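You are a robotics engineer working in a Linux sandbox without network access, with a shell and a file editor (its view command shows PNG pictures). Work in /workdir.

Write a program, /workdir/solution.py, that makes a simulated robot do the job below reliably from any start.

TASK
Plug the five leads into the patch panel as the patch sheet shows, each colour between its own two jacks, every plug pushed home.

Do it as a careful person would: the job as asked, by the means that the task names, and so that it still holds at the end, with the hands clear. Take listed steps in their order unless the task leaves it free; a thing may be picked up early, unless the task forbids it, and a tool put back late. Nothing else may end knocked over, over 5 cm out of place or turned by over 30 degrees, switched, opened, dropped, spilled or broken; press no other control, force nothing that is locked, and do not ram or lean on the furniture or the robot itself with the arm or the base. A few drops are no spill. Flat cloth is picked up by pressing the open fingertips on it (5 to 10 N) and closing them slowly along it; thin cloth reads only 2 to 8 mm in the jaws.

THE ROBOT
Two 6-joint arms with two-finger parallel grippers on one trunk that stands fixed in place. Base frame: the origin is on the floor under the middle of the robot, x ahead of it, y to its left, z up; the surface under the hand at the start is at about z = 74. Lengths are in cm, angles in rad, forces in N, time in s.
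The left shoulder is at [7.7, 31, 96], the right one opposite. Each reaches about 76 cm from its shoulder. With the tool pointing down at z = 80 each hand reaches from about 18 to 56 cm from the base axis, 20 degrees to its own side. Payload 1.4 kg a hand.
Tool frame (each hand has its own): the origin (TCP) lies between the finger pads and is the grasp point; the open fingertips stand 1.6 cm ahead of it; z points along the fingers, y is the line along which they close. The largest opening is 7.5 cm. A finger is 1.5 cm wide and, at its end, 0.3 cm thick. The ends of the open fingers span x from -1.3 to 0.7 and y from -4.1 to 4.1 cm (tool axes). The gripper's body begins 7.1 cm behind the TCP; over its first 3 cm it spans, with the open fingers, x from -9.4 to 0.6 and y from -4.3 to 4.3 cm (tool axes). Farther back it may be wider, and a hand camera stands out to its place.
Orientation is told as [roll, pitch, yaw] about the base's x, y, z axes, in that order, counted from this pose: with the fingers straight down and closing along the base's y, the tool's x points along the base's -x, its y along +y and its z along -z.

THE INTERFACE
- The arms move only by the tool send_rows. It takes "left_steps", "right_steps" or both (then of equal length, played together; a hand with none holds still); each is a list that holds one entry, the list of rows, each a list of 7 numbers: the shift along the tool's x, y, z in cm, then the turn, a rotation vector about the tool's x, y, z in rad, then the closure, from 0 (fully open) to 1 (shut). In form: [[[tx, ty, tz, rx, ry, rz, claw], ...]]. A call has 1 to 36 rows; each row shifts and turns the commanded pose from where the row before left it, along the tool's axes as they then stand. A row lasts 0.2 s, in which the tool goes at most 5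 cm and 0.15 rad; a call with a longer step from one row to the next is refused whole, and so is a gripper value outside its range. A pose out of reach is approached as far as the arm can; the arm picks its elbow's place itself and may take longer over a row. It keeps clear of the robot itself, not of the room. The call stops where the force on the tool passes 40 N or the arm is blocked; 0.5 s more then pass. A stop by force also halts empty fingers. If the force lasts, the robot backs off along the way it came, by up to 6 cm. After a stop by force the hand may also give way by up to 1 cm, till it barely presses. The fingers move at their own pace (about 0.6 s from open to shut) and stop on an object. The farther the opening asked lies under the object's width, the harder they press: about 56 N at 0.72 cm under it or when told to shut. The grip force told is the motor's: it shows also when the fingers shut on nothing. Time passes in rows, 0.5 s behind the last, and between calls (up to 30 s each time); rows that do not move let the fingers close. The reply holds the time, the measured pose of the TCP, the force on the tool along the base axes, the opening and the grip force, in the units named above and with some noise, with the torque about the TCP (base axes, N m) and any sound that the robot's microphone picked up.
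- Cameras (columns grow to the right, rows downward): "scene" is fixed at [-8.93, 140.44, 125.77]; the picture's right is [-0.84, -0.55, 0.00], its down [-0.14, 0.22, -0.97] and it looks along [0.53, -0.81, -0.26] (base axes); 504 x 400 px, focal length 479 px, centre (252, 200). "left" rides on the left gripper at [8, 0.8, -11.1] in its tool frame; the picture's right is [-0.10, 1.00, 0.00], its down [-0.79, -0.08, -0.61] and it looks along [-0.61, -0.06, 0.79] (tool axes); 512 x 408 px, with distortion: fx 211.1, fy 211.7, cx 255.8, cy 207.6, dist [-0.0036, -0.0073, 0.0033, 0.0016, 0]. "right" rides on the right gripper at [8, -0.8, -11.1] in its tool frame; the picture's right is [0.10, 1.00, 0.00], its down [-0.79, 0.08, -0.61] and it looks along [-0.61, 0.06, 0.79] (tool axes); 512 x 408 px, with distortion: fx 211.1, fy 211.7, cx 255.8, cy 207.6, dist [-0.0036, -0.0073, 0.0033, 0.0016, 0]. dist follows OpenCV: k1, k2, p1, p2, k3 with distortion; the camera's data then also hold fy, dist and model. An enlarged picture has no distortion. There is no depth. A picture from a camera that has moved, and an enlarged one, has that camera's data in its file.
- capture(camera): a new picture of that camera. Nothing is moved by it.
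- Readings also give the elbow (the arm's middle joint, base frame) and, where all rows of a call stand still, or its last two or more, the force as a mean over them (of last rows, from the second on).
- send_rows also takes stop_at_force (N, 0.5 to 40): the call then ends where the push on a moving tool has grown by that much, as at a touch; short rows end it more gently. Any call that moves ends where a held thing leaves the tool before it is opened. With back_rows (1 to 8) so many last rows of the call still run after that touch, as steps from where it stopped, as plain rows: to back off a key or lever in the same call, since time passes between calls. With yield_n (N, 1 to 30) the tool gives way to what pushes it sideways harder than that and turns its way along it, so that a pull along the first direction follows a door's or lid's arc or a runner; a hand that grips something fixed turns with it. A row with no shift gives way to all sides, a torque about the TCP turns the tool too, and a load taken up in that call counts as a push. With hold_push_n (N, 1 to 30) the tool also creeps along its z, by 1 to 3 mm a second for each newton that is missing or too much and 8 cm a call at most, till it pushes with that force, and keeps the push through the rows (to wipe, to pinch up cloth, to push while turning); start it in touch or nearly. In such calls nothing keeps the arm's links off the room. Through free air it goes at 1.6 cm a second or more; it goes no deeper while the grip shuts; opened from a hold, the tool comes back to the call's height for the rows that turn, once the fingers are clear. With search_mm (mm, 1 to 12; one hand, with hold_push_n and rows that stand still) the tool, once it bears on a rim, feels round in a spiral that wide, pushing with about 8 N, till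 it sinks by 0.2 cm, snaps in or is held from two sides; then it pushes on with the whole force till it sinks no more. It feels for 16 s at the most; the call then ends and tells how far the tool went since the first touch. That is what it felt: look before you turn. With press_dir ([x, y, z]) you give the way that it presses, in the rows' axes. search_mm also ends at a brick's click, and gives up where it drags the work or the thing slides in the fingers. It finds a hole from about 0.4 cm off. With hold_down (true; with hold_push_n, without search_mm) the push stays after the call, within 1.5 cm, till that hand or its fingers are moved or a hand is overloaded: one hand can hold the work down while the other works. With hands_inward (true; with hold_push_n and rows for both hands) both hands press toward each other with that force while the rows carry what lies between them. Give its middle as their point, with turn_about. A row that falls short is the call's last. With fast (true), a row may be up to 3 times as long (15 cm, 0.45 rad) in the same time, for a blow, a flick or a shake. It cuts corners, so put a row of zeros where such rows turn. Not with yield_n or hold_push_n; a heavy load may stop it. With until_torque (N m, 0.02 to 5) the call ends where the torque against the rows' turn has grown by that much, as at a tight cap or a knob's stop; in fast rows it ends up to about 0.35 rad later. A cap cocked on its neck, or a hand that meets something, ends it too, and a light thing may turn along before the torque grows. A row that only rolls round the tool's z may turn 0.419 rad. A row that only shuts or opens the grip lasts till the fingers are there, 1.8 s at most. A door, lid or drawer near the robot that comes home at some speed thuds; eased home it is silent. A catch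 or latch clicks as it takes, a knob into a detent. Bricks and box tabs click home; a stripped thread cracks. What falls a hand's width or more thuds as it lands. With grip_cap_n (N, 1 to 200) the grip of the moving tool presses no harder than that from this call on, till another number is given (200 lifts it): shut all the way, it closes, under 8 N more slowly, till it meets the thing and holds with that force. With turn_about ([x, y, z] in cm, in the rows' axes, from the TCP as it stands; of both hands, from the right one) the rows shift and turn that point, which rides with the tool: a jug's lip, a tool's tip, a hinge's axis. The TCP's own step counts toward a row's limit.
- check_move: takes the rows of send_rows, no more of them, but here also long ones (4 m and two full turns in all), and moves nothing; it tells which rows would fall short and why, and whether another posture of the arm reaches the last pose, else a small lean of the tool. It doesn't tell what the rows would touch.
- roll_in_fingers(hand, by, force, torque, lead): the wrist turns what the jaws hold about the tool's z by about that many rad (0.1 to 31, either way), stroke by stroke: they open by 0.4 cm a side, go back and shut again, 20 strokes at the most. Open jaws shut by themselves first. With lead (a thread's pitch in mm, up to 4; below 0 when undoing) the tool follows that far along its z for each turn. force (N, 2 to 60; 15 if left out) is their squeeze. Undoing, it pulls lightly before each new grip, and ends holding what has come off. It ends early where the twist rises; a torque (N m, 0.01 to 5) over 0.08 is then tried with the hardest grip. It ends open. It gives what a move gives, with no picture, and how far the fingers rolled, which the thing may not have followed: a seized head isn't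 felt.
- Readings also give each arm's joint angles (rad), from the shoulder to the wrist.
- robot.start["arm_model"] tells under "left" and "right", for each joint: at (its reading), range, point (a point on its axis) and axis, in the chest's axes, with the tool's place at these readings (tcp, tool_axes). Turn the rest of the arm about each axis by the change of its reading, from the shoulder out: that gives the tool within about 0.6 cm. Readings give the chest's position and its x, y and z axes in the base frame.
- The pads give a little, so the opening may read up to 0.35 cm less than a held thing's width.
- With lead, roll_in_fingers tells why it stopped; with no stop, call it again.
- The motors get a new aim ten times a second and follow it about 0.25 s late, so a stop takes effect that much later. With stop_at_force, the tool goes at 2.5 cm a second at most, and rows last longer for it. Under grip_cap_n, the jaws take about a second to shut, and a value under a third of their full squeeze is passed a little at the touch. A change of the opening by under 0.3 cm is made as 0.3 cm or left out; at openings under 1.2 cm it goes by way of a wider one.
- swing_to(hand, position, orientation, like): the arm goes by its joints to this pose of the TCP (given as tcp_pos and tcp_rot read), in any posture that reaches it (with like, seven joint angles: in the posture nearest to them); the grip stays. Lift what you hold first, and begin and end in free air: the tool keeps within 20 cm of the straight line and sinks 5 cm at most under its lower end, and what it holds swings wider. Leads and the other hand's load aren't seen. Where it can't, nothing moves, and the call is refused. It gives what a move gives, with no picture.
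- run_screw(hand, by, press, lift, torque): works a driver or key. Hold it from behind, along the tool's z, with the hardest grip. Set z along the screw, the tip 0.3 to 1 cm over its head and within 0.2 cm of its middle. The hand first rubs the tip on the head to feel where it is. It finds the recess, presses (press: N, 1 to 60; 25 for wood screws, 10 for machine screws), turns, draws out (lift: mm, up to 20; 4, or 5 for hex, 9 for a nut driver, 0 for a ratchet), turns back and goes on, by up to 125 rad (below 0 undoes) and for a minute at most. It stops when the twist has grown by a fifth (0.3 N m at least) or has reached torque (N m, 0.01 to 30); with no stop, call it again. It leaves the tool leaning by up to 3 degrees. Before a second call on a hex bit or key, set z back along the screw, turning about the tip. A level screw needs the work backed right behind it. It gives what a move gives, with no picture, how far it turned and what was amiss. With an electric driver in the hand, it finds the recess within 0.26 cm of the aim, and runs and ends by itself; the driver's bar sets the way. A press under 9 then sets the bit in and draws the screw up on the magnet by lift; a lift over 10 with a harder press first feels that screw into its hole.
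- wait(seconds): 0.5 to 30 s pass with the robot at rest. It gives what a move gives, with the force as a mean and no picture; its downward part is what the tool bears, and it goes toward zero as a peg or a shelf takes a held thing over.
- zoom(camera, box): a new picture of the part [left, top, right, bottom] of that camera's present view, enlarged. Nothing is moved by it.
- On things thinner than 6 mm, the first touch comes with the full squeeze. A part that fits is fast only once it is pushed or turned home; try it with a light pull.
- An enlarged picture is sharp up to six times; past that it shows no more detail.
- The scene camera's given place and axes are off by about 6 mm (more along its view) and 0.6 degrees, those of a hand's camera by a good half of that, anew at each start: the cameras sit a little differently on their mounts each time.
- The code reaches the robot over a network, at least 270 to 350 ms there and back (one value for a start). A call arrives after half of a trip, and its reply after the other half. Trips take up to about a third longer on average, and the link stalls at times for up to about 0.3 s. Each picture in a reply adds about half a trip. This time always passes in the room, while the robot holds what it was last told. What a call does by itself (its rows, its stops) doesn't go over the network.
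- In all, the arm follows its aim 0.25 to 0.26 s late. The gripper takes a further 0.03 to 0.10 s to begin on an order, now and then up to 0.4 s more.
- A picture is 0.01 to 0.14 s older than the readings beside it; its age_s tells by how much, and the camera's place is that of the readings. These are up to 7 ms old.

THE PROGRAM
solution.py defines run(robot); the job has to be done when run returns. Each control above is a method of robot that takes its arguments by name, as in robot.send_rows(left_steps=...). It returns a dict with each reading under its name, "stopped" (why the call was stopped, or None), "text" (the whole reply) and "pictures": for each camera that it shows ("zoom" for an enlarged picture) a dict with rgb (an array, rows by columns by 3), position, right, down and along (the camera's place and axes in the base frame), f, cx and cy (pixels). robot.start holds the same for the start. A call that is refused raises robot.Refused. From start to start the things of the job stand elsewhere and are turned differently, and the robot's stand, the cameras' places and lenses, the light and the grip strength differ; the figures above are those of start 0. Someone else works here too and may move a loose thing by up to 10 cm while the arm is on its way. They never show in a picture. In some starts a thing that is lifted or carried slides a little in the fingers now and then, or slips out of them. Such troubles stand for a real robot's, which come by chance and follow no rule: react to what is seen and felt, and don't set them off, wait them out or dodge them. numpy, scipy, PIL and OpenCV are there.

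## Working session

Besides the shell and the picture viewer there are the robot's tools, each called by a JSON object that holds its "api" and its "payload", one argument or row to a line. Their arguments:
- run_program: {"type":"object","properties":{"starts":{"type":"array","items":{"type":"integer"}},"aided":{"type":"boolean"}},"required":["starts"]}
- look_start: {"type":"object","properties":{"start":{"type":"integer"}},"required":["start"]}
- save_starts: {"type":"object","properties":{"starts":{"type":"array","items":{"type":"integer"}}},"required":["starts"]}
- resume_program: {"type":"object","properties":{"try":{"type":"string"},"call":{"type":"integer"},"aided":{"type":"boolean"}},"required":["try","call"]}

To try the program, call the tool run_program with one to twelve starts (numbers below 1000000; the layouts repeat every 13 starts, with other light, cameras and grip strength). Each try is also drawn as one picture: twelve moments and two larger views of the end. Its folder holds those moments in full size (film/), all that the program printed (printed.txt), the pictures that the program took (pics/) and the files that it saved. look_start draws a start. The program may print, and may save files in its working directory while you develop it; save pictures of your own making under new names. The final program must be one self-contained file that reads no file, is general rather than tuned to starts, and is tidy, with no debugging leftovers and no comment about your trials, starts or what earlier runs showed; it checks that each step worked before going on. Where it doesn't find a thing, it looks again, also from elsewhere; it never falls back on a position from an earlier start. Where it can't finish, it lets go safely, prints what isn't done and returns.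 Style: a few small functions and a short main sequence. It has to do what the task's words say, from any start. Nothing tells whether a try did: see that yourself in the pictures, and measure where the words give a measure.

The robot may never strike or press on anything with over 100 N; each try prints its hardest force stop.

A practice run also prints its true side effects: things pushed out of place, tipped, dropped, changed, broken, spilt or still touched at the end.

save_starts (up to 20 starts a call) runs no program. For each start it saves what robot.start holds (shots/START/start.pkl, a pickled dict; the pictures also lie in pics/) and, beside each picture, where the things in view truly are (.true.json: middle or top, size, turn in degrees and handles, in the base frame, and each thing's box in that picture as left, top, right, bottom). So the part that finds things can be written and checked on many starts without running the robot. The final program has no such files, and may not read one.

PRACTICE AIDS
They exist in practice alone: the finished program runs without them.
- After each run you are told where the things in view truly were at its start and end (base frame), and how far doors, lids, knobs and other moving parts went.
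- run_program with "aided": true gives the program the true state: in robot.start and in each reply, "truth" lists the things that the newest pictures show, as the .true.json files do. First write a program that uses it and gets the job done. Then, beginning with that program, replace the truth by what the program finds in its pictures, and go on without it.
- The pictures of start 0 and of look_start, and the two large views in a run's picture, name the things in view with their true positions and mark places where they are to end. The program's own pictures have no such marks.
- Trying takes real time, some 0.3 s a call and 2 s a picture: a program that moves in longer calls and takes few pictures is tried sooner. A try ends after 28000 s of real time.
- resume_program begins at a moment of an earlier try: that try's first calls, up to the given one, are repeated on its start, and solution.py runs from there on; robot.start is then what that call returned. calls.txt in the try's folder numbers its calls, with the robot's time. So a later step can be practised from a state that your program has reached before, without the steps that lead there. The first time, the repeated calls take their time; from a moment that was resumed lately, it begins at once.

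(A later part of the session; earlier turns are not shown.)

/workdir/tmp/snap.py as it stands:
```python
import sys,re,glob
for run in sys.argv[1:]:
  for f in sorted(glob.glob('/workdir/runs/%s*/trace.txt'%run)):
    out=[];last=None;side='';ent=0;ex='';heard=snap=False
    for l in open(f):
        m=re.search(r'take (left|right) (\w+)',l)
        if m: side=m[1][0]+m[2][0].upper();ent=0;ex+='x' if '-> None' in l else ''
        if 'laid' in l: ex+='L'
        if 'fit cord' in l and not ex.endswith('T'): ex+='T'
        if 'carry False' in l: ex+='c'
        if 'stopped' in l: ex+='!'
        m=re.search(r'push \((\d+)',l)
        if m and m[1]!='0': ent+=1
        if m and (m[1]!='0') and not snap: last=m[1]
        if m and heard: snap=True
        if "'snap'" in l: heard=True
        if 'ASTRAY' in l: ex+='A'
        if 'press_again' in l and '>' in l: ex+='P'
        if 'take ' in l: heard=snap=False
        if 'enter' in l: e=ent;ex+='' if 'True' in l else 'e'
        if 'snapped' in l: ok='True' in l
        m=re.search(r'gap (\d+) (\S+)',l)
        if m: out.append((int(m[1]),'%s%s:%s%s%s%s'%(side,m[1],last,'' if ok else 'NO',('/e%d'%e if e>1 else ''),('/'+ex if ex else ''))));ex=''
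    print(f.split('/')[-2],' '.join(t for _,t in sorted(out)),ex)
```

```bash
cd /workdir && cat dev/act.py
```

```text
# ---- What is known, and getting to know it ----

def hold_on(pitch, yaw=0.0):
    """The tool's pose in the frame of a plug that it holds."""
    axes = tool_axes(0, pitch, yaw)
    return frame([-0.5, 0, 0] - axes @ GRIP, axes)


PLUGGING_HOLDS = [hold_on(-0.7), hold_on(-0.55)]
ALL_HOLDS = PLUGGING_HOLDS + [hold_on(-0.35), hold_on(-0.05)] + [hold_on(pitch, np.pi) for pitch in (-0.1, -0.4, -0.7)]


def hand_points():
    """Points on the nearly shut hand and its camera, in the tool's frame."""
    backs = np.r_[np.arange(-1.6, 7, 0.6), 8.5, 10, 13, 16]
    fronts = np.interp(backs, [-1.6, 0, 2, 4, 5.6], [-0.6, -1.6, -3.4, -5.8, -9.6])
    sides = np.interp(backs, [-1.6, 0, 2, 4, 5], [1.4, 1.6, 2.3, 3.6, 4.5])
    body = [(x, y, -back) for back, front, side in zip(backs, fronts, sides)
            for x in np.linspace(front, 0.7, 6) for y in (-side, 0, side)]
    return np.array(body + list(product((5.7, 10.3), (-3, 0, 3), (-9, -13.4))))


HAND = hand_points()


class Unfinished(Exception):
    """The job cannot go on."""


class Job:
    """What is known: the panel's place, the wiring, the state of the jacks, the loose plugs and the grasps tried."""

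    def __init__(self, robot):
        self.arms = [Arm(robot, side) for side in HANDS]
        self.panel = panel_frame(48, 5, 0)  # only where to look first
        self.wiring = {}  # colour: its two jacks
        self.filled = {}  # jack: the colour of the plug in it
        self.home = set()  # jacks whose plug is known to be home
        self.lying = {}  # colour: where its loose plugs were last seen
        self.grasps = []  # (place, arm, hold) of each attempt
        self.caught = set()  # colours whose cord has held the hand back
        self.least_match = LEAST_MATCHES[0]

    def other(self, arm):
        return self.arms[arm is self.arms[0]]

    def boxes(self, margin=0.0):
        return [PANEL_BOX, SHEET_BOX] + [PLUG_BOX + JACKS[jack] + [[-margin], [margin]] for jack in self.filled]

    def seat(self, jack, roll=0.0):
        """The frame of a plug that is home in this jack."""
        return self.panel @ frame(JACKS[jack] - [COLLAR, 0, 0], turn([roll, 0, 0]))

    def seats_of(self, colour):
        """The seats that plugs of this colour are in."""
        return [self.seat(jack) for jack in self.filled if self.filled[jack] == colour]

    def viewpoint(self, arm, spot):
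        x, y, z, roll, pitch, yaw = spot
        return tool_pose([x, self.panel[1, 3] + arm.sign * y, z, arm.sign * roll, pitch, arm.sign * yaw])

    def allows(self, arm, *poses):
        """Whether the arm reaches these poses with its hand clear of the table, the panel and the robot."""
        for pose in poses:
            points = apply(pose, HAND)
            local = apply(np.linalg.inv(self.panel), points)
            if points[:, 2].min() < TABLE - 0.5 or (points[:, 0] < 13.5).any():
                return False
            if any(((local > low) & (local < high)).all(1).any() for low, high in self.boxes()):
                return False
        return all(arm.solve(pose)[1] for pose in poses)

    def tried(self, plug, arm=None, hold=None):
        """How often a plug has been reached for at this place, in all or with this arm and hold."""
        return sum(distance(p, plug) < 1.5 and (arm is None or a is arm and h is hold) for p, a, h in self.grasps)

    def undone(self):
        done = [colour for colour, jacks in self.wiring.items() if self.home.issuperset(jacks)]
        return [colour for colour in COLOURS if colour not in done]


def rest(arm):
    x, y, z, *angles = REST
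    goal = tool_pose([x, arm.sign * y, z, *angles])
    if distance(arm.pose(), goal) > 3:
        arm.move(raised(arm.pose(), max(CRUISE - arm.pose()[2, 3], 0)), goal)


def travel(job, arm, goal, opening=7.5):
    """Take the empty hand over everything to this pose, with the other arm out of the way."""
    rest(job.other(arm))
    arm.opening, ends = opening, [arm.pose(), goal]
    far = np.linalg.norm(ends[0][:2, 3] - goal[:2, 3]) > 9
    return arm.move(*[raised(end, CRUISE - end[2, 3]) for end in ends if far and end[2, 3] < CRUISE - 1], goal)


def collect_jacks(job, arm, sightings):
    """Add this arm's sightings of the jacks. The pattern repeats, so the first two have to show both its ends."""
    count = 0
    for index, spot in enumerate(JACK_VIEWS * 2):
        if index >= len(JACK_VIEWS) and count >= 6:
            break
        arm.move(job.viewpoint(arm, spot))
        view = arm.look()
        jacks, pixels = sight_jacks(view, job.panel, 3 if count >= 2 else np.inf)
        if len(jacks) >= (6 if count >= 2 else len(JACKS) - 1):
            sightings.append((view, jacks, pixels))
            count += 1
            if count <= 2:
                job.panel = calibrate(job.arms, sightings, job.panel)
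    if count < 4:
        raise Unfinished("the panel's jacks were not found")


def collect_fingertips(job, arm, sightings):
    """Add a sighting of this arm's fingertips over the table, whose tint also gives the camera's colour cast."""
    for spot in FINGER_VIEWS:
        arm.move(job.viewpoint(arm, spot))
        view = arm.look(apply(arm.pose(), OPEN_TIPS), 20)
        arm.grey, pixels = np.median(view.rgb[:len(view.rgb) // 2].reshape(-1, 3), 0), sight_fingertips(view)
        if pixels is not None:
            sightings.append((view, None, pixels))
            return


def learn_geometry(job):
    """Find the panel and calibrate both arms on its jacks and on their own fingertips."""
    sightings = []
    for arm in job.arms:
        rest(job.other(arm))
        collect_jacks(job, arm, sightings)
        collect_fingertips(job, arm, sightings)
        job.panel = calibrate(job.arms, sightings, job.panel)


def read_sheet(job):
    """Read the wiring off the diagram on the sheet behind the panel."""
    plane = job.panel @ frame([30, 0, 23])
    for spot, arm in product(SHEET_VIEWS, job.arms[::-1]):
        travel(job, arm, job.viewpoint(arm, spot))
        view = arm.look(apply(plane, [[0, -24, 12], [0, 24, -2]]), 5)
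        for least in (0.8, 0.75, 0.7, 0.65, 0.6):
            job.wiring = wiring_in(view, plane, least) or {}
            if job.wiring:
                return
    raise Unfinished("the patch sheet could not be read")


def plugs_in_view(job, view, colour):
    """The loose plugs of this colour in a wide picture that an enlarged one confirms."""
    found, boxes = [], job.boxes(0.4)
    loose = 2 - len(job.seats_of(colour))

    def new(plug):
        return all(distance(plug, other) > 1.3 for other, _ in found)

    for guess in spot_plugs(view, colour, job.panel, boxes)[:5]:
        if new(guess) and sum(quality > 0.8 for _, quality in found) < loose:
            plug, quality = fit_either_way(view.arm.look(guess[:3, 3], 28), colour, guess)
            clear = quality > job.least_match and in_sight(view, plug[None, :3, 3], job.panel, boxes)[0]
            if clear and new(plug) and job.tried(plug) < 6:
                found.append((plug, quality))
    return [plug for plug, _ in sorted(found, key=lambda fit: -fit[1])[:loose]]


def table_views(job, colour=None):
    """Arms and poses to look at the table from, those that face where this colour was last seen first."""
    views = [(arm, job.viewpoint(arm, spot)) for arm in job.arms[::-1] for spot in TABLE_VIEWS]
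    if colour not in job.lying:
        return views[:3] + views[6:9] + views[9:] + views[3:6]
    last = np.mean([plug[:2, 3] for plug in job.lying[colour]], 0)
    return sorted(views, key=lambda view: np.linalg.norm((apply(view[1], [-2, 0, 18])[:2] - last) * [1, 0.6]))


def survey(job):
    """Look over the table till a plug of each colour has been seen; the colours from the middle outward."""
    for arm, pose in table_views(job):
        missing = [colour for colour in COLOURS if colour not in job.lying]
        if missing:
            travel(job, arm, pose)
            view = arm.look()
            found = {colour: plugs_in_view(job, view, colour) for colour in missing}
            job.lying.update({colour: plugs for colour, plugs in found.items() if plugs})
    middle = job.panel[1, 3]
    away = {colour: np.mean([abs(plug[1, 3] - middle) for plug in plugs]) for colour, plugs in job.lying.items()}
    return sorted(COLOURS, key=lambda colour: away.get(colour, np.inf))


# ---- Choosing a grasp ----

def level(plug):
    """Where to grip a plug: as it lies, but with the fingertips no deeper than the table."""
    x, y, z = plug[:3, 3]
    return plug_frame(x, y, max(z, TABLE + RADIUS + 0.03), yaw_of(plug))


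def can_take(job, arm, plug, hold):
    places = level(plug), raised(level(plug), HOVER), drawn(level(plug), -0.7)
    return job.tried(plug, arm, hold) < 2 and job.allows(arm, *[place @ hold for place in places])


def roll_for(job, arm, hold, jack):
    """The least roll about the plug's axis with which the arm can push it into this jack, or None."""
    for roll in sorted(np.arange(-0.6, 0.65, 0.15), key=abs):
        seat = job.seat(jack, roll)
        if job.allows(arm, seat @ hold, drawn(seat, 3) @ hold, drawn(seat, STANDOFF) @ hold):
            if arm.solve(drawn(seat, -5) @ hold)[1]:
                return roll


def ways_in(job, jacks):
    """Each (arm, hold, jack, roll) by which a plug can be put into one of these jacks."""
    ways = [(arm, hold, jack, roll_for(job, arm, hold, jack))
            for hold, arm, jack in product(PLUGGING_HOLDS, job.arms, jacks)]
    return [way for way in ways if way[3] is not None]


def direct_plans(job, plugs, ways):
    """Each (plug, way) that takes a plug straight from where it lies to a jack, the easiest first."""
    def cost(plan):
        plug, (arm, hold, jack, roll) = plan
        stretch = max(0.9 - arm.solve(level(plug) @ hold)[0][2], 0)
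        awkward = 15 * abs(roll) + 8 * (hold is not PLUGGING_HOLDS[0]) + 20 * stretch + 15 * job.tried(plug, arm, hold)
        return distance(plug, job.seat(jack)) + awkward + 2 * min(plug[0, 3], 32)

    return sorted([(plug, way) for plug, way in product(plugs, ways) if can_take(job, way[0], plug, way[1])], key=cost)


def good_places(job, colour, ways):
    """Places from which a plug can go straight to a jack, each with a cost for crowding and for lack of leeway."""
    takers = {arm: hold for arm, hold, _, _ in ways[::-1]}
    partners = job.seats_of(colour)
    clutter = [drawn(job.seat(jack), by) for jack in job.filled for by in (8, 16)]
    clutter += [drawn(other, by) for c in job.lying if c != colour for other in job.lying[c] for by in (0, 7, 14)]
    places = []
    for x, y in product((-19, -15, -11), range(-36, 37, 4)):
        fan = [job.panel @ plug_frame(x, y, RADIUS + 0.1, yaw) for yaw in np.arange(-2.1, 2.2, 0.3)]
        usable = [any(can_take(job, arm, place, hold) for arm, hold in takers.items()) for place in fan]
        crowd = sum(8 * np.exp(-np.sum((fan[0][:2, 3] - other[:2, 3]) ** 2) / 40) for other in clutter)
        for i in range(3, len(fan) - 3):
            if all(usable[i - 1:i + 2]) and all(distance(drawn(fan[i], 5), partner) < 32 for partner in partners):
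                places.append((crowd + 10 * usable[i - 3:i + 4].count(False), fan[i]))
    return places


def best_place(job, arm, hold, plug, places):
    """The cost of the best of these places that the arm can bring the plug to, and that place."""
    costs = [cost + 0.5 * distance(place, plug) + 6 * abs(wrap(yaw_of(place) - yaw_of(plug))) for cost, place in places]
    for i in np.argsort(costs):
        if can_take(job, arm, places[i][1], hold):
            return costs[i], places[i][1]
    return np.inf, None


# ---- Taking, carrying and laying down ----

def holds_plug(arm):
    return 1.15 < arm.width < 1.6


def let_go(arm):
    arm.grip(2.3)
    arm.move(raised(arm.pose(), 3), raised(arm.pose(), 8), step=2)


def take(job, arm, colour, thing, hold, cord=False, opening=None):
    """Grip a plug or a stretch of cord, guided by the hand's camera; the hold as it came out, or None."""
    opening = opening or OPENINGS[job.tried(thing) % len(OPENINGS)]
    job.grasps.append((thing, arm, hold))
    if not travel(job, arm, raised(level(thing) @ hold, HOVER), 4.5):
        return None
    for heights, least in (((5.5, 4), 0.55), ((3.5, 2.4, 1.2, -0.3 * cord), 0.4)):
        seen, quality = (fit_cord if cord else fit_closely)(arm.look(thing[:3, 3], 45), colour, thing)
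        if quality < least:
            return None
        thing, arm.opening = seen if quality > 0.55 else thing, opening
        for height in heights:
            arm.step_to(raised(level(thing) @ hold, height), GENTLE if height < 1 else 1.5)
    arm.grip(0)
    if EMPTY < arm.width < 0.7 if cord else holds_plug(arm):
        return frame((np.linalg.inv(thing) @ arm.pose())[:3, 3] * [1, 0, 1], hold[:3, :3])
    let_go(arm)


def route_to(job, start, goal, height):
    """Poses a short way apart that lead from start round the front of the panel to goal, at this height."""
    corners = [start, raised(start, max(height - 2 - start[2, 3], 0))]
    local = np.linalg.inv(job.panel) @ raised(start, height - start[2, 3])
    if local[0, 3] > -9 and abs(local[1, 3]) > 24:
        local[:2, 3] = -11, np.clip(local[1, 3], -32, 32)
        corners.append(job.panel @ local)
    elif np.linalg.norm(start[:2, 3] - goal[:2, 3]) > 15:
        corners[1] = raised(start, max(height - start[2, 3], 0))
    spots = [spot_of(pose) for pose in corners + [raised(goal, max(height - goal[2, 3], 2)), goal]]
    return [tool_pose(spot) for a, b in zip(spots, spots[1:])
            for spot in np.linspace(a, b, int(np.linalg.norm((b - a)[:3]) / 6) + 2)[1:]]


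def carry(job, arm, colour, goal, dangle=0.0):
    """Bring the hand with its lead to this pose; False if it lost the lead or a caught cord held it back."""
    width = arm.width
    for pose in route_to(job, arm.pose(), goal, CARRY + dangle):
        arm.move(pose, step=2.5)
        if arm.width < width / 3:
            return False
        if arm.reply["stopped"] or np.linalg.norm((arm.command - arm.read)[:3, 3] * [1, 1, 0.5]) > 2.5:
            arm.send([arm.read])
            job.caught.add(colour)
            return False
    return distance(arm.pose(), goal) < 3


def set_down(job, arm, held):
    """Lower the held plug to the table, if there is room under it, and let go."""
    plug = arm.pose() @ np.linalg.inv(held)
    lowered = raised(arm.pose(), TABLE + RADIUS + 0.3 - plug[2, 3])
    in_jack = any(distance(plug, job.seat(jack)) < 3 for jack in range(len(JACKS)))
    if arm.width > EMPTY and not in_jack and (job.allows(arm, lowered) or distance(lowered, arm.pose()) < 3):
        arm.step_to(lowered, GENTLE)
    let_go(arm)


def lay_down(job, arm, colour, held, places, dangle=0.0):
    """Lay the plug at the first of these places that it can be brought to."""
    for place in places:
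        if place is not None and arm.width > EMPTY and carry(job, arm, colour, raised(place @ held, 2), dangle):
            break
    job.lying[colour] = [arm.pose() @ np.linalg.inv(held)]
    set_down(job, arm, held)


def relocate(job, colour, handles, ways):
    """Move a plug to where it can go straight to a jack; False if no hand can take any of the handles.

    A handle is the plug itself or a stretch of its cord, with its distance from the plug.
    """
    grasps = [(arm, hold, thing, behind) for (thing, behind), arm, hold in product(handles, job.arms, ALL_HOLDS)
              if can_take(job, arm, thing, hold)]
    places, plans = good_places(job, colour, ways) if grasps else [], []
    for arm, hold, thing, behind in grasps:
        cost, place = best_place(job, arm, drawn(np.eye(4), behind) @ hold, drawn(thing, -behind), places)
        if place is not None:
            plans.append((cost + 3 * behind + 15 * job.tried(thing, arm, hold), place, arm, hold, thing, behind))
    if plans:
        _, place, arm, hold, thing, behind = min(plans, key=lambda plan: plan[0])
        held = take(job, arm, colour, thing, hold, cord=behind > 0)
        if held is not None:
            job.caught.discard(colour)
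            lay_down(job, arm, colour, drawn(np.eye(4), behind) @ held, [place, drawn(level(thing), -behind)], behind)
    return bool(plans)


# ---- Plugging in ----

def held_in(view, colour, held):
    """The hold as this picture from the holding hand shows it; the plug may have slid or swung in the fingers."""
    guess = view.tool @ np.linalg.inv(held)
    near = fit_plug(view, colour, guess, [0.25, 0.15, 0.25, 0.01, 0.06], flanks=False)
    far = max((fit_plug(view, colour, guess @ plug_frame(0, 0, 0, 0, rise), [0.7, 0.15, 0.4, 0.02, 0.1], flanks=False)
               for rise in (0, 0.2)), key=lambda fit: fit[1])
    plug, quality = far if far[1] > near[1] + 0.06 else near
    return np.linalg.inv(plug) @ view.tool if quality > 0.55 else held


def aim(arm, colour, seat, held, refit):
    """The seat and, with refit, the hold as a picture from close before the jack shows them."""
    ring = drawn(seat, -COLLAR)
    view = arm.look([apply(arm.pose(), GRIP), ring[:3, 3]], 29)
    shift, quality = ring_shift(view, ring, hole=True)
    trusted = quality > 0.6 or np.linalg.norm(shift) < 0.45
    return seat @ frame(shift * trusted), held_in(view, colour, held) if refit else held


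def offset(arm, seat, held):
    """Where the held plug is, from its seat."""
    return (np.linalg.inv(seat) @ arm.pose() @ np.linalg.inv(held))[:3, 3]


def push(arm, seat, held, slack, force, twist=0.0, spiral=0.0):
    """Push the held plug along the jack's axis; twisting keeps its shaft from wedging, a spiral feels for the hole."""
    depth, poses = min(offset(arm, seat, held)[0] + 0.3, 0), []
    for share in np.linspace(0, 1, 25 if twist or spiral else 2):
        radius, angle = spiral * np.sin(0.5 * np.pi * share), 6 * np.pi * share
        roll = twist * np.cos(4.5 * np.pi * share)
        plug = frame([depth, radius * np.cos(angle), radius * np.sin(angle)], turn([roll, 0, 0]))
        poses.append(arm.leaning(seat @ plug @ held, force * seat[:3, 0]) @ slack)
    return arm.send(poses + poses[-1:])


def fit_to_push(arm, seat, held):
    """Whether the fingers have the plug's body well between them and will stay clear of the panel and the table."""
    ahead, _, above = apply(held, GRIP)
    return holds_plug(arm) and ahead < 0.85 and above < 0.9 and apply(seat @ held, HAND)[:, 2].min() > TABLE


def back_out(arm, seat, held, slack):
    """Draw the plug back from the jack, with a twist and a growing pull while it sticks."""
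    for pull in (3, 6, 9):
        if offset(arm, seat, held)[0] > -2.2:
            push(arm, drawn(seat, pull), held, slack, -pull, twist=0.12)
    push(arm, seat, held, slack, 0)
    arm.move(drawn(seat, STANDOFF) @ held, step=1.5)


def enter(arm, colour, seat, held, aim_from, refit):
    """Bring the plug's tip into the jack; the seat, the hold and the slack of the command if it went in, else None."""
    height = 0.2 if colour == "yellow" else -0.3  # a yellow plug must not be seen against the yellow labels
    for _ in range(2):
        arm.move(drawn(seat, aim_from + 2) @ held)
        for out in (aim_from + 1, aim_from):
            arm.step_to(raised(drawn(seat, out), height) @ held)
        before, (aimed, held) = held, aim(arm, colour, seat, held, refit)
        if np.linalg.norm(apply(before @ np.linalg.inv(held), TIP) - TIP) < 0.9:
            break
    if not fit_to_push(arm, aimed, held):
        return None
    for out in (aim_from - 0.9, 5.3, 4.6, 4.0, 3.5):
        arm.step_to(drawn(aimed, out) @ held)
    line = aimed, held, np.linalg.inv(arm.read) @ arm.command
    if np.linalg.norm(offset(arm, aimed, held)[1:]) > 0.8:
        return None
    for out in (2.9, 2.3):
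        arm.step_to(drawn(aimed, out) @ held)
    for force, twist, spiral in [(4, 0, 0), (6, 0.1, 0), (4, 0, 0.8), (8, 0.1, 0), (11, 0.1, 0)]:
        if holds_plug(arm) and push(arm, *line, force, twist, spiral) and offset(arm, aimed, held)[0] > -1.9:
            return line
    back_out(arm, *line)


def drive_home(arm, seat, held, slack):
    """Push harder and harder till the jack snaps, and once more to seat the plug; whether it snapped."""
    for force in (10, 14, 18, 21, 24, 28):
        snapped = "snap" in arm.heard
        if not push(arm, seat, held, slack, min(force, 24) if snapped else force, twist=0.12):
            slack = np.eye(4)
        depth, *aside = offset(arm, seat, held)
        astray = "snap" not in arm.heard and (depth > 2 or np.hypot(*aside) > 1.3)
        if snapped or astray or not holds_plug(arm):
            break
    push(arm, seat, held, slack, 0)
    return "snap" in arm.heard


def insert(job, arm, colour, jack, seat, held):
    """Push the held plug home in the jack before it and let go; False if it would not go and is still in hand."""
    arm.heard = ""
    lines = (enter(arm, colour, seat, held, *attempt) for attempt in ENTRIES if holds_plug(arm))
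    line = next(filter(None, lines), None)
    if line and not drive_home(arm, *line):
        back_out(arm, *line)
    if "snap" not in arm.heard and arm.width > EMPTY and offset(arm, seat, held)[0] < -4:
        return False
    let_go(arm)
    job.filled[jack] = colour
    make_sure(job, jack, "snap" in arm.heard, arm)
    return True


def put_aside(job, colour, plug, held, way):
    """Lay down a plug that would not go in, away from its partner so that their cord is drawn clear of the jack."""
    arm, hold, jack, _ = way
    seat = job.seat(jack)
    side = sum(np.sign(seat[1, 3] - partner[1, 3]) for partner in job.seats_of(colour))
    _, place = best_place(job, arm, hold, seat @ frame([-17, 15 * side, 0]), good_places(job, colour, [way]))
    lay_down(job, arm, colour, held, [place, level(plug)])


def plug_in(job, colour, plugs, ways):
    """Take one of these plugs straight to a jack; False if there is no way to try that."""
    plans = direct_plans(job, plugs, ways)
    if not plans:
        return False
    plug, way = plans[0]
    arm, hold, jack, roll = way
    seat, held = job.seat(jack, roll), take(job, arm, colour, plug, hold)
    if held is None:
        return True
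    if not carry(job, arm, colour, drawn(seat, STANDOFF) @ held):
        lay_down(job, arm, colour, held, [level(plug)])
    elif not insert(job, arm, colour, jack, seat, held):
        put_aside(job, colour, plug, held, way)
    return True


def gap_at(job, jack, first):
    """How far the plug in this jack stands from home, looked at from several sides if need be; see gap_in."""
    seat = job.seat(jack)
    for arm, aside in product(sorted(job.arms, key=lambda arm: arm is not first), (0, 4, -4)):
        pose = seat @ frame([-3, aside, 9]) @ PLUGGING_HOLDS[0]
        if job.allows(arm, pose):
            travel(job, arm, pose, 4.5)
            gap = gap_in(arm.look(seat[:3, 3], 35), job.filled[jack], seat)
            if gap is not None:
                return gap


def press_again(job, jack, gap, attempt):
    """Grip the plug that stands out of this jack anew and push it home; whether it snapped."""
    colour, seat, hold = job.filled.pop(jack), job.seat(jack), PLUGGING_HOLDS[0]
    arms = [arm for arm in job.arms
            if job.allows(arm, drawn(seat, gap) @ hold) and arm.solve(drawn(seat, -5) @ hold)[1]]
    job.filled[jack] = colour
    if not arms:
        return False
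    arm = arms[attempt % len(arms)]
    held, arm.heard = take(job, arm, colour, drawn(seat, gap), hold, opening=2.2), ""
    if held is None:
        return False
    snapped = drive_home(arm, seat, held, np.eye(4))
    let_go(arm)
    return snapped


def make_sure(job, jack, snapped, arm):
    """See that the plug in this jack is home, and press it again if not; note the jack as empty if it is gone."""
    job.home.discard(jack)
    for attempt in range(4):
        gap = gap_at(job, jack, arm)
        if gap == np.inf:
            del job.filled[jack]
            return
        if snapped and (gap is None or gap < 0.5) or attempt and gap is not None and gap < 0.18:
            job.home.add(jack)
            return
        snapped = attempt < 3 and press_again(job, jack, 1.0 if gap is None else gap, attempt)


# ---- The job ----

def advance(job, view, colour, plugs, ways):
    """Plug in one of the plugs in this picture, or else move it to a better place; False if nothing can be tried."""
    job.lying[colour] = plugs
    free = [plug for plug in plugs
            if colour not in job.caught and job.tried(plug) < 3 and not crossed(view, colour, plug, 1)]
    return (plug_in(job, colour, free, ways)
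            or relocate(job, colour, [(plug, 0) for plug in free], ways)
            or relocate(job, colour, [handle for plug in plugs for handle in free_cord(view, colour, plug)], ways)
            or plug_in(job, colour, plugs, ways)
            or relocate(job, colour, [(plug, 0) for plug in plugs], ways))


def seek(job, colour, ways):
    """Look from one place after another till there is a loose plug of this colour to work on; whether there was."""
    for arm, pose in table_views(job, colour):
        travel(job, arm, pose)
        view = arm.look()
        plugs = plugs_in_view(job, view, colour)
        if plugs and advance(job, view, colour, plugs, ways):
            return True
    return False


def connect(job, colour):
    """Plug in whichever ends of this lead are still loose."""
    for _ in range(12):
        jacks = [jack for jack in job.wiring[colour] if jack not in job.filled]
        if not jacks:
            job.lying.pop(colour, None)
        if not jacks or not seek(job, colour, ways_in(job, jacks)):
            return


def inspect(job):
    """Look at every filled jack once more, since work on one lead can pull at another."""
    for jack in sorted(job.filled, key=lambda jack: JACKS[jack, 1]):
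        make_sure(job, jack, jack in job.home, job.arms[int(job.seat(jack)[1, 3] < 0)])


def connect_all(job, order):
    """Connect the leads in this order and inspect them, in further rounds while anything is left."""
    for least_match in LEAST_MATCHES:
        job.least_match = least_match
        for colour in order:
            connect(job, colour)
        inspect(job)
        if not job.undone():
            return


def clear_hands(job):
    for arm in job.arms:
        if arm.opening == 0:
            set_down(job, arm, PLUGGING_HOLDS[0])
        rest(arm)


def run(robot):
    job = Job(robot)
    try:
        learn_geometry(job)
        read_sheet(job)
        connect_all(job, survey(job))
    except (Unfinished, robot.Refused) as reason:
        print("Stopped:", reason)
    clear_hands(job)
    for colour in job.undone():
        print(f"Not done: the {colour} lead is not plugged in at both ends.")
```

```bash
cd /workdir && cat dev/see.py && cat dev/dbg.py && cat build.sh
```

```text
def likeness(rgb, grey, colour):
    """How much each pixel looks like a lead of this colour; a lead stands out by about 0.3."""
    balanced = (rgb / (grey / grey.mean())).astype(np.float32) + 4
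    if colour == "white":
        return np.log(balanced.min(-1))
    hue, saturation, value = np.moveaxis(cv2.cvtColor(balanced, cv2.COLOR_RGB2HSV), -1, 0)
    off = np.abs((hue - HUES[colour][0] + 180) % 360 - 180) / HUES[colour][1]
    vivid = np.clip(np.minimum(saturation, 2 * saturation - 0.3), 0, 0.6)
    return vivid * np.clip(1.8 - off, 0, 1) * np.clip(value / 40, 0, 1)


def wiring_in(view, plane, least):
    """Each colour's two jacks as the sheet's diagram shows them, or None."""
    places = round_marks(view, plane, view.rgb.max(2), (0, 0.8), least)
    pairs = dict(match_pattern(JACKS[:, 1:] * [0.87, 0.68], places))
    if len(pairs) < len(JACKS):
        return None
    dots = apply(plane, [[np.r_[0, places[pairs[jack]]] for jack in range(len(JACKS))]])
    rgb = view.sample(dots, cv2.blur(view.rgb, (3, 3)))
    wiring = {c: list(np.flatnonzero(likeness(rgb, view.arm.grey, c)[0] > 0.3)) for c in HUES}
    lightest = np.argsort(-likeness(rgb, view.arm.grey, "white")[0])
    wiring["white"] = [jack for jack in lightest if jack not in sum(wiring.values(), [])][:2]
    return wiring if all(len(jacks) == 2 for jacks in wiring.values()) else None


def ring_shift(view, jack, hole):
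    """How far a jack's ring lies from this frame along its face, judged by its upper half, and how clearly."""
    angles = np.linspace(-1.5, 1.5, 21)
    rays = np.stack([0 * angles, np.sin(angles), np.cos(angles)], -1)
    steps = np.arange(-0.8, 0.81, 0.04)
    shifts = upright_grid(np.eye(4), steps, steps).reshape(-1, 3)
    image = np.log(cv2.GaussianBlur(view.rgb.min(2), (0, 0), 1).astype(np.float32) + 10)
    score = 0
    for light, dark in [(0.92, 1.08)] + [(0.5, 0.3)] * hole:
        inner, outer = (view.sample(apply(jack, shifts[:, None] + r * rays), image) for r in (light, dark))
        score = score + np.tanh((inner - outer) / 0.5).mean(1) / (1 + hole)
    best = score > score.max() - 0.04
    return shifts[best].mean(0) if score.max() > 0.45 else np.zeros(3), score.max()


# ---- Seeing plugs and cords ----

def outline(plugs, eye, band, flanks):
    """Pairs of points just inside and just outside these plugs' coloured part as seen from eye, front edge first.

    Each plug is a row (x, y, z, yaw, rise). The flanks are left out where the fingers hide them.
    """
    yaw, rise = plugs[:, 3], plugs[:, 4]
    axis = np.stack([np.cos(yaw) * np.cos(rise), np.sin(yaw) * np.cos(rise), np.sin(rise)], -1)
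    sight = eye - plugs[:, :3]
    ahead = (sight * axis).sum(1, keepdims=True)
    near = unit(sight - ahead * axis)
    side, onward = np.cross(axis, near), unit(np.cross(np.cross(sight, axis), sight))
    rim = RADIUS / np.linalg.norm(sight - ahead * axis, axis=1, keepdims=True)
    rear = np.where(ahead < -HALF_BODY, -near, near)
    edges, ends = [], []
    for a in FRONT_EDGE:
        point = HALF_BODY * axis + RADIUS * (np.cos(a) * near + np.sin(a) * side)
        edges.append((point, onward + 0.5 * np.sin(a) * side))
        if not flanks and abs(a) < 1:
            ends += [(point - 0.06 * onward, point + beyond * onward) for beyond in (0.2, 0.35)]
    for outward in (-side, side):
        for a in (0.85, 1.0, 1.15) if flanks else (0.55, 0.8, 1.05, 1.3):
            point = (0.04 - HALF_BODY) * axis + 0.69 * (np.cos(a) * rear + np.sin(a) * outward)
            edges.append((point, 0.7 * outward - onward))
        if flanks:
            flank = np.sqrt(np.maximum(1 - rim ** 2, 0)) * outward + rim * near
            edges += [(along * axis + radius * flank, outward) for along, radius in PROFILE]
            ends += [(-2.1 * axis + 0.15 * outward, along * axis + 0.17 * outward) for along in (3.2, 4.0)]
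    pairs = [(point - band * unit(normal), point + band * unit(normal)) for point, normal in edges] + ends
    return plugs[:, None, :3] + np.moveaxis(np.array(pairs), 0, 2)


@lru_cache(maxsize=4)
def lead_image(view, colour):
    """The picture's likeness to this colour, left blank where other leads are; glare could be any colour."""
    others = np.max([likeness(view.rgb, view.arm.grey, other) for other in HUES if other != colour], 0)
    glare = np.clip((cv2.GaussianBlur(view.rgb[..., 1].astype(np.float32), (0, 0), 1) - 236) / 50, 0, 0.25)
    image = np.maximum(cv2.GaussianBlur(likeness(view.rgb, view.arm.grey, colour), (0, 0), 0.7), glare)
    return np.where(cv2.blur(others, (3, 3)) > 0.33, np.nan, image)


def outline_match(view, colour, guess, steps, band, flanks=True, front=1.0):
    """How well (up to 1) the plugs that lie these steps (x, y, z, yaw, rise) from guess suit the picture."""
    pairs = apply(guess, outline(steps, apply(np.linalg.inv(guess), view.pose[:3, 3]), band, flanks))
    inner, outer = (view.sample(points, lead_image(view, colour)) for points in pairs)
    weights = np.where(np.arange(inner.shape[1]) < len(FRONT_EDGE), front, 1)
    contrast = np.tanh((inner - outer) / 0.2)
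    return np.nan_to_num(contrast) @ weights / (np.where(np.isnan(contrast), 0.4, 1) @ weights)


def fit_plug(view, colour, guess, spread, flanks=True):
    """The plug near guess that best suits the picture, and how well; spread is the doubt of each step."""
    pixel = np.linalg.norm(view.pose[:3, 3] - guess[:3, 3]) / view.f
    random, mean, cover = np.random.default_rng(0), np.zeros(5), np.eye(5)
    caution = 0.004 if flanks else 0.02
    for band in np.geomspace(0.4 if flanks else 0.15, max(0.03, 1.2 * pixel), 14):
        steps = random.multivariate_normal(mean, cover, 600)
        cost = caution * (steps ** 2).sum(1) - outline_match(view, colour, guess, steps * spread, band, flanks)
        best = steps[np.argsort(cost)[:50]]
        mean, cover = best.mean(0), 0.4 * cover + 1.1 * np.cov(best.T)
    quality = outline_match(view, colour, guess, mean[None] * spread, max(0.12, 1.6 * pixel), flanks)[0]
    return guess @ plug_frame(*mean * spread), quality


def in_sight(view, points, panel, boxes):
    """Which points of the table a wide picture shows from well above, hidden by neither the gripper nor the boxes."""
    eye, uv, inverse = view.pose[:3, 3], view.project(points), np.linalg.inv(panel)
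    seen = (uv > 1).all(-1) & (uv < np.multiply(view.rgb.shape[1::-1], [1, 0.66]) - 2).all(-1)
    seen &= eye[2] - points[..., 2] > 0.45 * np.linalg.norm(points - eye, axis=-1)
    start, sight = apply(inverse, eye), (points - eye) @ inverse[:3, :3].T + 1e-9
    for low, high in boxes:
        a, b = (low - start) / sight, (high - start) / sight
        seen &= np.minimum(a, b).max(-1) > np.minimum(np.maximum(a, b).min(-1), 1)
    return seen


def top_view(view, grid, seen, colour):
    """A map over the seen part of grid of how surely a lead of this colour lies there (0 to 1)."""
    image = likeness(view.sample(grid), view.arm.grey, colour)
    if colour != "white":
        return np.clip((image - 0.15) / 0.17, 0, 1) * seen
    ground = cv2.medianBlur((40 * np.where(seen, image, np.median(image[seen]))).astype(np.uint8), 23) / 40
    return np.clip((image - ground - 0.05) / 0.3, 0, 1) * seen


def plug_stencil(yaw):
    """Weights that respond to a plug's coloured part lying at this yaw, on the map."""
    y, x = np.mgrid[-22:23, -22:23] * CELL
    along, across = x * np.cos(yaw) + y * np.sin(yaw), np.abs(y * np.cos(yaw) - x * np.sin(yaw))
    body = (np.abs(along) < 1.5) & (across < 0.7)
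    cord = (along < -1.9) & (along > -3.6) & (across < 0.25)
    beside = (np.abs(along) < 2.2) & (across > 1.2) & (across < 1.7)
    shaft = (along > 2.3) & (along < 4) & (across < 0.8)
    parts = [(1.0, body), (0.3, cord), (-0.6, beside), (-0.4, shaft)]
    return sum(weight * part / part.sum() for weight, part in parts).astype(np.float32)


def fit_either_way(view, colour, guess):
    """Fit a plug that may point as guess does or the other way."""
    fits = [fit_plug(view, colour, way, [0.6, 0.3, 0.05, 0.2, 0.04])
            for way in (guess, guess @ plug_frame(0, 0, 0, np.pi))]
    return max(fits, key=lambda fit: fit[1])


def fit_closely(view, colour, guess):
    """Fit a plug from close by: at the height of guess unless it clearly lies higher."""
    flat, free = (fit_plug(view, colour, guess, [0.6, 0.5, height, 0.12, 0.04]) for height in (0.01, 0.4))
    return free if free[1] > flat[1] + 0.05 and free[0][2, 3] > guess[2, 3] + 0.3 else flat


def fit_cord(view, colour, guess, reach=1.5):
    """The stretch of cord within reach to either side of guess, and how well it suits the picture."""
    steps = np.array(list(product(np.arange(-reach, reach + 0.01, 0.1), np.linspace(-0.5, 0.5, 11))))
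    stretches = [guess @ plug_frame(0, aside, 0, yaw) for aside, yaw in steps]
    lines = [np.linspace([-1.5, aside, 0], [1.5, aside, 0], 9) for aside in (0, -0.6, 0.6)]
    image = lead_image(view, colour)
    middle, left, right = (view.sample([apply(stretch, line) for stretch in stretches], image) for line in lines)
    match = np.nan_to_num(np.tanh((middle - np.fmax(left, right)) / 0.12)).mean(1)
    best = np.argmax(match - np.abs(steps) @ [0.05, 0.1])
    return stretches[best], match[best]


def crossed(view, colour, pose, width):
    """Whether another lead lies across a strip this wide along the frame's x."""
    strip = np.stack(np.meshgrid(np.linspace(-1.6, 1.6, 17), np.linspace(-width / 2, width / 2, 9), 0.0), -1)[:, :, 0]
    return np.isnan(view.sample(apply(pose, strip), lead_image(view, colour))).mean() > 0.05


def free_cord(view, colour, plug):
    """Stretches of this plug's cord that no other lead comes near, each with its distance from the plug."""
    stretch, found = drawn(plug_frame(*plug[:2, 3], TABLE + RADIUS, yaw_of(plug)), 3.5), []
    for behind in np.arange(5, 14, 1.5):
        stretch, quality = fit_cord(view, colour, drawn(stretch, 1.5), 0.5)
        if quality > 0.5 and not crossed(view, colour, stretch, 3):
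            found.append((stretch, behind))
    return found


def gap_in(view, colour, seat):
    """How far a plug stands out from its seat: infinite for an empty jack, None if the picture is unclear."""
    ring = drawn(seat, -COLLAR)
    steps = np.array([[-gap, y, 0, 0, 0] for gap in np.arange(-0.25, 2.7, 0.05) for y in np.arange(-0.2, 0.21, 0.05)])
    shift, _ = ring_shift(view, ring, hole=False)
    match = outline_match(view, colour, seat @ frame(shift), steps, 0.1, front=0.4)
    if match.max() > 0.55:
        return -steps[match > match.max() - 0.02, 0].mean()
    return np.inf if ring_shift(view, ring, hole=True)[1] > 0.75 else None


def spot_plugs(view, colour, panel, boxes):
    """What may be plugs of this colour lying on the table in a wide picture, the likeliest first."""
    xs, ys = np.arange(14, 70, CELL), panel[1, 3] + np.arange(-62, 62, CELL)
    grid = np.stack(np.broadcast_arrays(xs[None], ys[:, None], TABLE + RADIUS), -1)
    image = top_view(view, grid, in_sight(view, grid, panel, boxes), colour).astype(np.float32)
    yaws = np.linspace(-np.pi, np.pi, 24, endpoint=False)
    scores = np.array([cv2.filter2D(image, -1, plug_stencil(yaw), borderType=cv2.BORDER_CONSTANT) for yaw in yaws])
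    tops = sorted(peaks(scores.max(0), 4, 0.5), key=lambda peak: -peak[2])[:12]
    cells = [(round(row), round(column)) for column, row, _ in tops]
    guesses = [plug_frame(*grid[cell], yaws[scores[(..., *cell)].argmax()]) for cell in cells]
    fits = [fit_either_way(view, colour, guess) for guess in guesses]
    return [plug for plug, quality in sorted(fits, key=lambda fit: -fit[1]) if quality > 0.5]


# ---- development hooks ----
import pickle, traceback, time
np.set_printoptions(precision=2, suppress=True, linewidth=200)
LOG=[];OUT=[];CTX=['start'];NOW=[0];JOB=[None]
def say(*a): OUT.append('%5.0f '%NOW[0]+' '.join(str(x) for x in a))
def fmt(v):
    if isinstance(v,np.ndarray) and v.shape==(4,4):
        if abs(v[2,2])>.5 and v[2,2]>0: return '<%.1f %.1f %.1f y%.0f r%.0f>'%(*v[:3,3],np.degrees(yaw_of(v)),np.degrees(np.arcsin(v[2,0])))
        return 'T'+str(spot_of(v))
    if isinstance(v,(list,tuple)): return '('+', '.join(fmt(x) for x in v)+')'
    if isinstance(v,Arm): return v.side
    if isinstance(v,(Job,View)): return ''
    if isinstance(v,(float,np.floating)): return '%.2f'%v
    return str(v)
_look=Arm.look
def _l(self,*a,**k):
    v=_look(self,*a,**k)
    LOG.append(dict(tag=CTX[-1],t=NOW[0],jpg=cv2.imencode('.png',v.rgb)[1],f=v.f,centre=v.centre,pose=v.pose,tool=v.tool,side=self.side,grey=self.grey,panel=JOB[0].panel,filled=dict(JOB[0].filled),wide=not a));v.n=len(LOG)-1
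    return v
Arm.look=_l
_send=Arm.send
def _s(self,poses,*o):
    ok=_send(self,poses,*o);r=self.reply;NOW[0]=r['time_s']
    odd={k:v for k,v in r.items() if k in('stopped','heard') and v or 'reach' in k}
    if odd or not ok: say('   !',self.side,CTX[-1],odd if odd else r['text'][-300:],spot_of(self.pose()))
    return ok
Arm.send=_s
def hook(name,show=None,quiet=False):
    f=globals()[name]
    def g(*a,**k):
        CTX.append(name)
        if not quiet and not show: say('>',name,fmt(a))
        r=f(*a,**k);CTX.pop()
        if show: show(r,*a,**k)
        elif not quiet: say('<',name,fmt(r))
        return r
    globals()[name]=g
def _mark(r,view,colour,guess,tag):
    d=np.linalg.inv(guess)@r[0];say('     '+tag,colour,'#%d'%view.n,fmt(r[0]),'q%.2f'%r[1],'d',d[:3,3],turn_of(d[:3,:3]));LOG[view.n].update(fit=r[0],guess=guess,colour=colour,q=r[1])
hook('fit_plug',lambda r,view,colour,guess,*a,**k:_mark(r,view,colour,guess,'fit aim') if CTX[-1]=='aim' else 0)
hook('fit_closely',lambda r,view,colour,guess:_mark(r,view,colour,guess,'fit take'))
def _either(r,view,colour,guess):
    if 'spot_plugs' not in CTX: say('     verify',colour,'#%d'%view.n,fmt(r[0]),'q%.2f'%r[1]);LOG[view.n].update(fit=r[0],guess=guess,colour=colour,q=r[1])
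hook('fit_either_way',_either)
hook('spot_plugs',lambda r,view,colour,*a:say('    wide #%d'%view.n,view.arm.side,colour,len(r),view.tool[:3,3]))
hook('ring_shift',lambda r,view,jack,hole:(say('     ring #%d'%view.n,r[0],'q%.2f'%r[1]) if hole else 0,LOG[view.n].update(jack=jack,shift=r[0])))
ST={}
def _state(arm,seat,held):
    d=np.linalg.inv(seat)@arm.pose()@np.linalg.inv(held);return '%s %s'%(d[:3,3],np.degrees(turn_of(d[:3,:3])).round(1))
hook('push',lambda r,arm,seat,held,slack,*a,**k:say('     push',a,r,_state(arm,seat,held),arm.reply[arm.side+'_force'],arm.width,'dev %.1f'%np.linalg.norm(arm.command[:3,3]-arm.read[:3,3])))
_step=Arm.step_to;STEPS=[]
def _st(self,pose,*a):
    r=_step(self,pose,*a)
    if CTX[-1] in('enter','take'): STEPS.append('%.2f,%.2f,%.2f'%tuple(self.pose()[:3,3]-pose[:3,3]))
    return r
Arm.step_to=_st
def _steps(): say('     steps',' | '.join(STEPS));STEPS.clear()
hook('aim',quiet=True)
hook('take',lambda r,job,arm,colour,plug,hold,**k:(_steps(),say('   take',arm.side,colour,fmt(plug),'pitch,yaw',spot_of(hold)[4:],'->',None if r is None else r[:3,3]-hold[:3,3],arm.width)))
DEV=[]
_move=Arm.move
def _mv(self,*a,**k):
    r=_move(self,*a,**k)
    if CTX[-1]=='carry': DEV.append('%.1f'%np.linalg.norm((self.command-self.read)[:3,3]*[1,1,.5]))
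    return r
Arm.move=_mv
hook('carry',lambda r,job,arm,colour,goal,*a:(say('   carry',r,fmt(goal),arm.width,'dev',' '.join(DEV)),DEV.clear()))
hook('fit_cord',lambda r,view,colour,guess,*a:0 if a else _mark(r,view,colour,guess,'fit cord'))
hook('crossed',lambda r,view,colour,pose,w:say('  crossed #%d'%view.n,colour,fmt(pose)) if r and w==1 else 0)
hook('free_cord',lambda r,view,colour,plug:say('  free_cord #%d'%view.n,colour,fmt(r)))
hook('enter',lambda r,*a:(_steps(),say('   enter',r is not None)))
hook('drive_home',lambda r,arm,*a:say('   snapped',r))
hook('gap_in',lambda r,view,colour,seat:(LOG[view.n].update(colour=colour,fit=drawn(seat,r if r is not None and r<9 else 0)),say('     seen #%d'%view.n,colour,fmt(r))))
hook('gap_at',lambda r,job,jack,arm:say('   final' if 'inspect' in CTX else '   gap',jack,fmt(r)))
hook('direct_plans',lambda r,job,plugs,ways:say('  plans',len(r),'of ways',' '.join('%s%.2f:%d:%.2f'%(a.side[0],-spot_of(h)[4],j,ro) for a,h,j,ro in ways),'->',(r[0][1][0].side,int(r[0][1][2]),round(float(r[0][1][3]),2)) if r else None))
hook('lay_down',lambda r,job,arm,colour,held,places,*a:say('   laid',fmt(places),fmt(job.lying[colour])))
hook('inspect',quiet=True);hook('press_again')
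hook('learn_geometry',lambda r,job:[say('cal',np.degrees(a.error[:6]),a.error[6:9],np.degrees(a.error[9:12]),a.error[12:],job.panel[:2,3],a.grey) for a in job.arms])
hook('read_sheet',lambda r,job:say('wiring',{c:[int(j) for j in v] for c,v in job.wiring.items()}))
hook('connect');hook('survey');hook('seek',quiet=True);hook('plugs_in_view',quiet=True)
_init=Job.__init__
def _i(self,robot): _init(self,robot);JOB[0]=self;self.start=robot.start
Job.__init__=_i
_run=run
def run(robot):
    try: _run(robot)
    except Exception: say(traceback.format_exc());print(traceback.format_exc()[-600:])
    finally:
        open('trace.txt','w').write('\n'.join(OUT)+'\n');pickle.dump(LOG,open('log.pkl','wb'));j=JOB[0]
        st=dict(j.start,pictures={k:dict(p,rgb=np.zeros(p['rgb'].shape,np.uint8)) for k,p in j.start['pictures'].items()})
        pickle.dump(dict(start=st,err=[a.error for a in j.arms],grey=[a.grey for a in j.arms],panel=j.panel,wiring=j.wiring),open('state.pkl','wb'))
    print('home',len(JOB[0].home))
cd /workdir; cat dev/core.py dev/see.py dev/act.py dev/dbg.py > solution.py; python3 -c "import solution"
```

```bash
cd /workdir && python3 tmp/snap.py 032 && cat tmp/t51.py && cat tmp/ld.py && cat tmp/show.py
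```

```text
032_start45 lY0:14 lR1:14 lW2:14/e2 lG3:14 lB5:18/e2 lG6:14 lY7:14/L rR8:18 rW9:14 lB10:14 
032_start46 lY0:18 lR1:18 rW2:18 lG3:18 lB5:14 lG6:14/e4 rY7:14/e2 rR8:14/e2 lW9:18/e2 lB10:14 
032_start47 rY0:14/e2 lR1:14/e2 lW2:18 lG3:14 lB5:14 lG6:14/e3 lY7:14 lR8:14/e2 rW9:18 lB10:14/e2 
032_start48 lY0:14/e2 lR1:21/TL lW2:14/L lG3:18 lB5:18 lG6:10/e2 rY7:10/e2 rR8:18/e2 lW9:14/P rW9:28NO/! lB10:18 
032_start49 lY0:14/e2 lR1:14/e2 rW2:14 lG3:18/e2 lB5:14 lG6:14/e4 rY7:18/e2 rR8:14/e2 rW9:18 lB10:14 
032_start50 lY0:14 lR1:14 lW2:18 lG3:18/e2 lB5:14 lG6:18/e2 rY7:14 rR8:14 rW9:14/xxxL lB10:14 
032_start51 lY0:10/e7/e lR1:10/e2 rW2:14 lG3:14 lB5:14 lG6:14 rY7:18 rR8:14 rW9:18 lB10:14 
032_start52 lY0:14/e2 rR1:14 rW2:18 lG3:18 rB5:14/e2 lG6:18/e2 rY7:14 rR8:14 rW9:14 lB10:14 
032_start53 lY0:14 rR1:14/eL rW2:14 lG3:10/e2 rB5:18 lG6:14/e2 rY7:10/e2 rR8:18/e4 rW9:14 lB10:14 
032_start54 lY0:14/e2 lR1:14/!L rW2:14 lG3:18/e2 lB5:14 lG6:10/e4 lY7:14/e2/L rR8:18 rW9:14/e2 lB10:18/e2 
032_start55 lY0:14/e2 lR1:14 rW2:18 lG3:14 lB5:14 lG6:14 rY7:10/e2 rR8:14/e2 lW9:18 lB10:14 
032_start56 lY0:10/e2 lR1:14/e2 rW2:18 lG3:18 lB5:18 lG6:14/e2 rY7:14 rR8:14/e2 rW9:21/e2 lB10:14/e2 
import sys,glob,re,numpy as np
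rows=[]
for p in sys.argv[1:]:
  for d in sorted(glob.glob('/workdir/runs/%s_start*'%p)):
    aims=[];push=0;cur=[]
    for l in open(d+'/trace.txt'):
        m=re.search(r'fit aim (\w+) #(\d+) <.*> q(-?[\d.]+) d \[(.*?)\] \[(.*?)\]',l)
        if m:
            cur.append((m.group(1),int(m.group(2)),float(m.group(3)),np.array(m.group(4).split(),float),np.array(m.group(5).split(),float)))
            if len(cur)==3:
                near=cur[0];k=1 if cur[1][2]>=cur[2][2] else 2;far=cur[k]
                c,off=(far,(-.2 if k==2 else 0)) if far[2]>near[2]+.06 else (near,0)
                pitch=c[4][1]+off;tip=c[3][2]-5*np.sin(pitch)
                aims.append((c[0],c[1],c is far,near[2],far[2],c[3][0],tip,pitch));cur=[];push=0
        elif ' push (' in l and aims: push+=1
        elif ' enter ' in l and aims:
            rows.append((d.split('/')[-1],aims,push,'True' in l));aims=[]
print(len(rows))
for r in rows:
    a=r[1][0]
    if abs(a[6])>.55 or a[2]: print(r[0],a[0],'#%d'%a[1],'far' if a[2] else 'near','q %.2f %.2f x %.2f tipz %.2f pitch %.2f'%a[3:],'then',['%.2f'%b[6] for b in r[1][1:]],'pushes',r[2],r[3])
t=np.array([r[1][0][6] for r in rows if r[3] and r[2]<=2]);print(np.percentile(t,[1,5,25,50,75,95,99]))
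import pickle,sys,glob
from PIL import Image
def loadlog(run):
    L=pickle.load(open(f'/workdir/runs/{run}/log.pkl','rb'));out=[]
    for e in L:
        v=View.__new__(View);v.__dict__.update(e);out.append(v)
    return out
def tile(ims,cols,out='/workdir/tmp/a.png',scale=1):
    h=max(i.shape[0] for i in ims);w=max(i.shape[1] for i in ims);rows=(len(ims)+cols-1)//cols
    m=np.zeros((rows*h,cols*w,3),np.uint8)
    for k,i in enumerate(ims):
        if i.ndim==2: i=np.dstack([i]*3)
        m[k//cols*h:k//cols*h+i.shape[0],k%cols*w:k%cols*w+i.shape[1]]=np.clip(i,0,255)
    if scale!=1: m=cv2.resize(m,None,fx=scale,fy=scale,interpolation=cv2.INTER_AREA)
    Image.fromarray(m).save(out)
np.set_printoptions(precision=2,suppress=True,linewidth=200)
"""usage: show.py run n n n ...   draws logged views with fits -> tmp/a.png"""
import sys,pickle
sys.path.insert(0,'/workdir')
exec(open('/workdir/dev/core.py').read()+open('/workdir/dev/see.py').read())
exec(open('/workdir/tmp/ld.py').read())
def views(run):
    L=loadlog(run)
    class A: pass
    for v in L:
        v.rgb=cv2.imdecode(v.jpg,1);v.arm=A();v.arm.grey=v.grey;v.arm.side=v.side
    return L
def draw(v,im,plug,col):
    eye=apply(np.linalg.inv(plug),v.pose[:3,3])
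    p=outline(np.zeros((1,5)),eye,0,True)[0]
    for u in v.project(apply(plug,np.r_[p[0],[[5,0,0]]])): cv2.circle(im,(int(round(u[0])),int(round(u[1]))),2,col,-1)
if __name__=='__main__':
    a=sys.argv[1:];sc=1;cols=3
    while a[0][0]=='-':
        if a[0][1]=='s': sc=float(a[0][2:])
        if a[0][1]=='c': cols=int(a[0][2:])
        a=a[1:]
    cache={};ims=[]
    for t in a:
        if not t.isdigit(): run=t;L=cache.setdefault(run,views(run));continue
        v=L[int(t)];im=v.rgb.copy()
        if hasattr(v,'fit'): draw(v,im,v.fit,(255,0,255))
        if hasattr(v,'jack'):
            an=np.linspace(0,6.28,24)
            for u in v.project(apply(v.jack,v.shift+np.c_[0*an,np.sin(an),np.cos(an)])): cv2.circle(im,(int(round(u[0])),int(round(u[1]))),1,(0,255,255),-1)
        cv2.putText(im,'#%s %s %s q%.2f'%(t,v.side,v.tag,getattr(v,'q',0)),(3,14),0,.5,(0,255,255),1);ims.append(im)
    tile(ims,min(cols,len(ims)),scale=sc)
```

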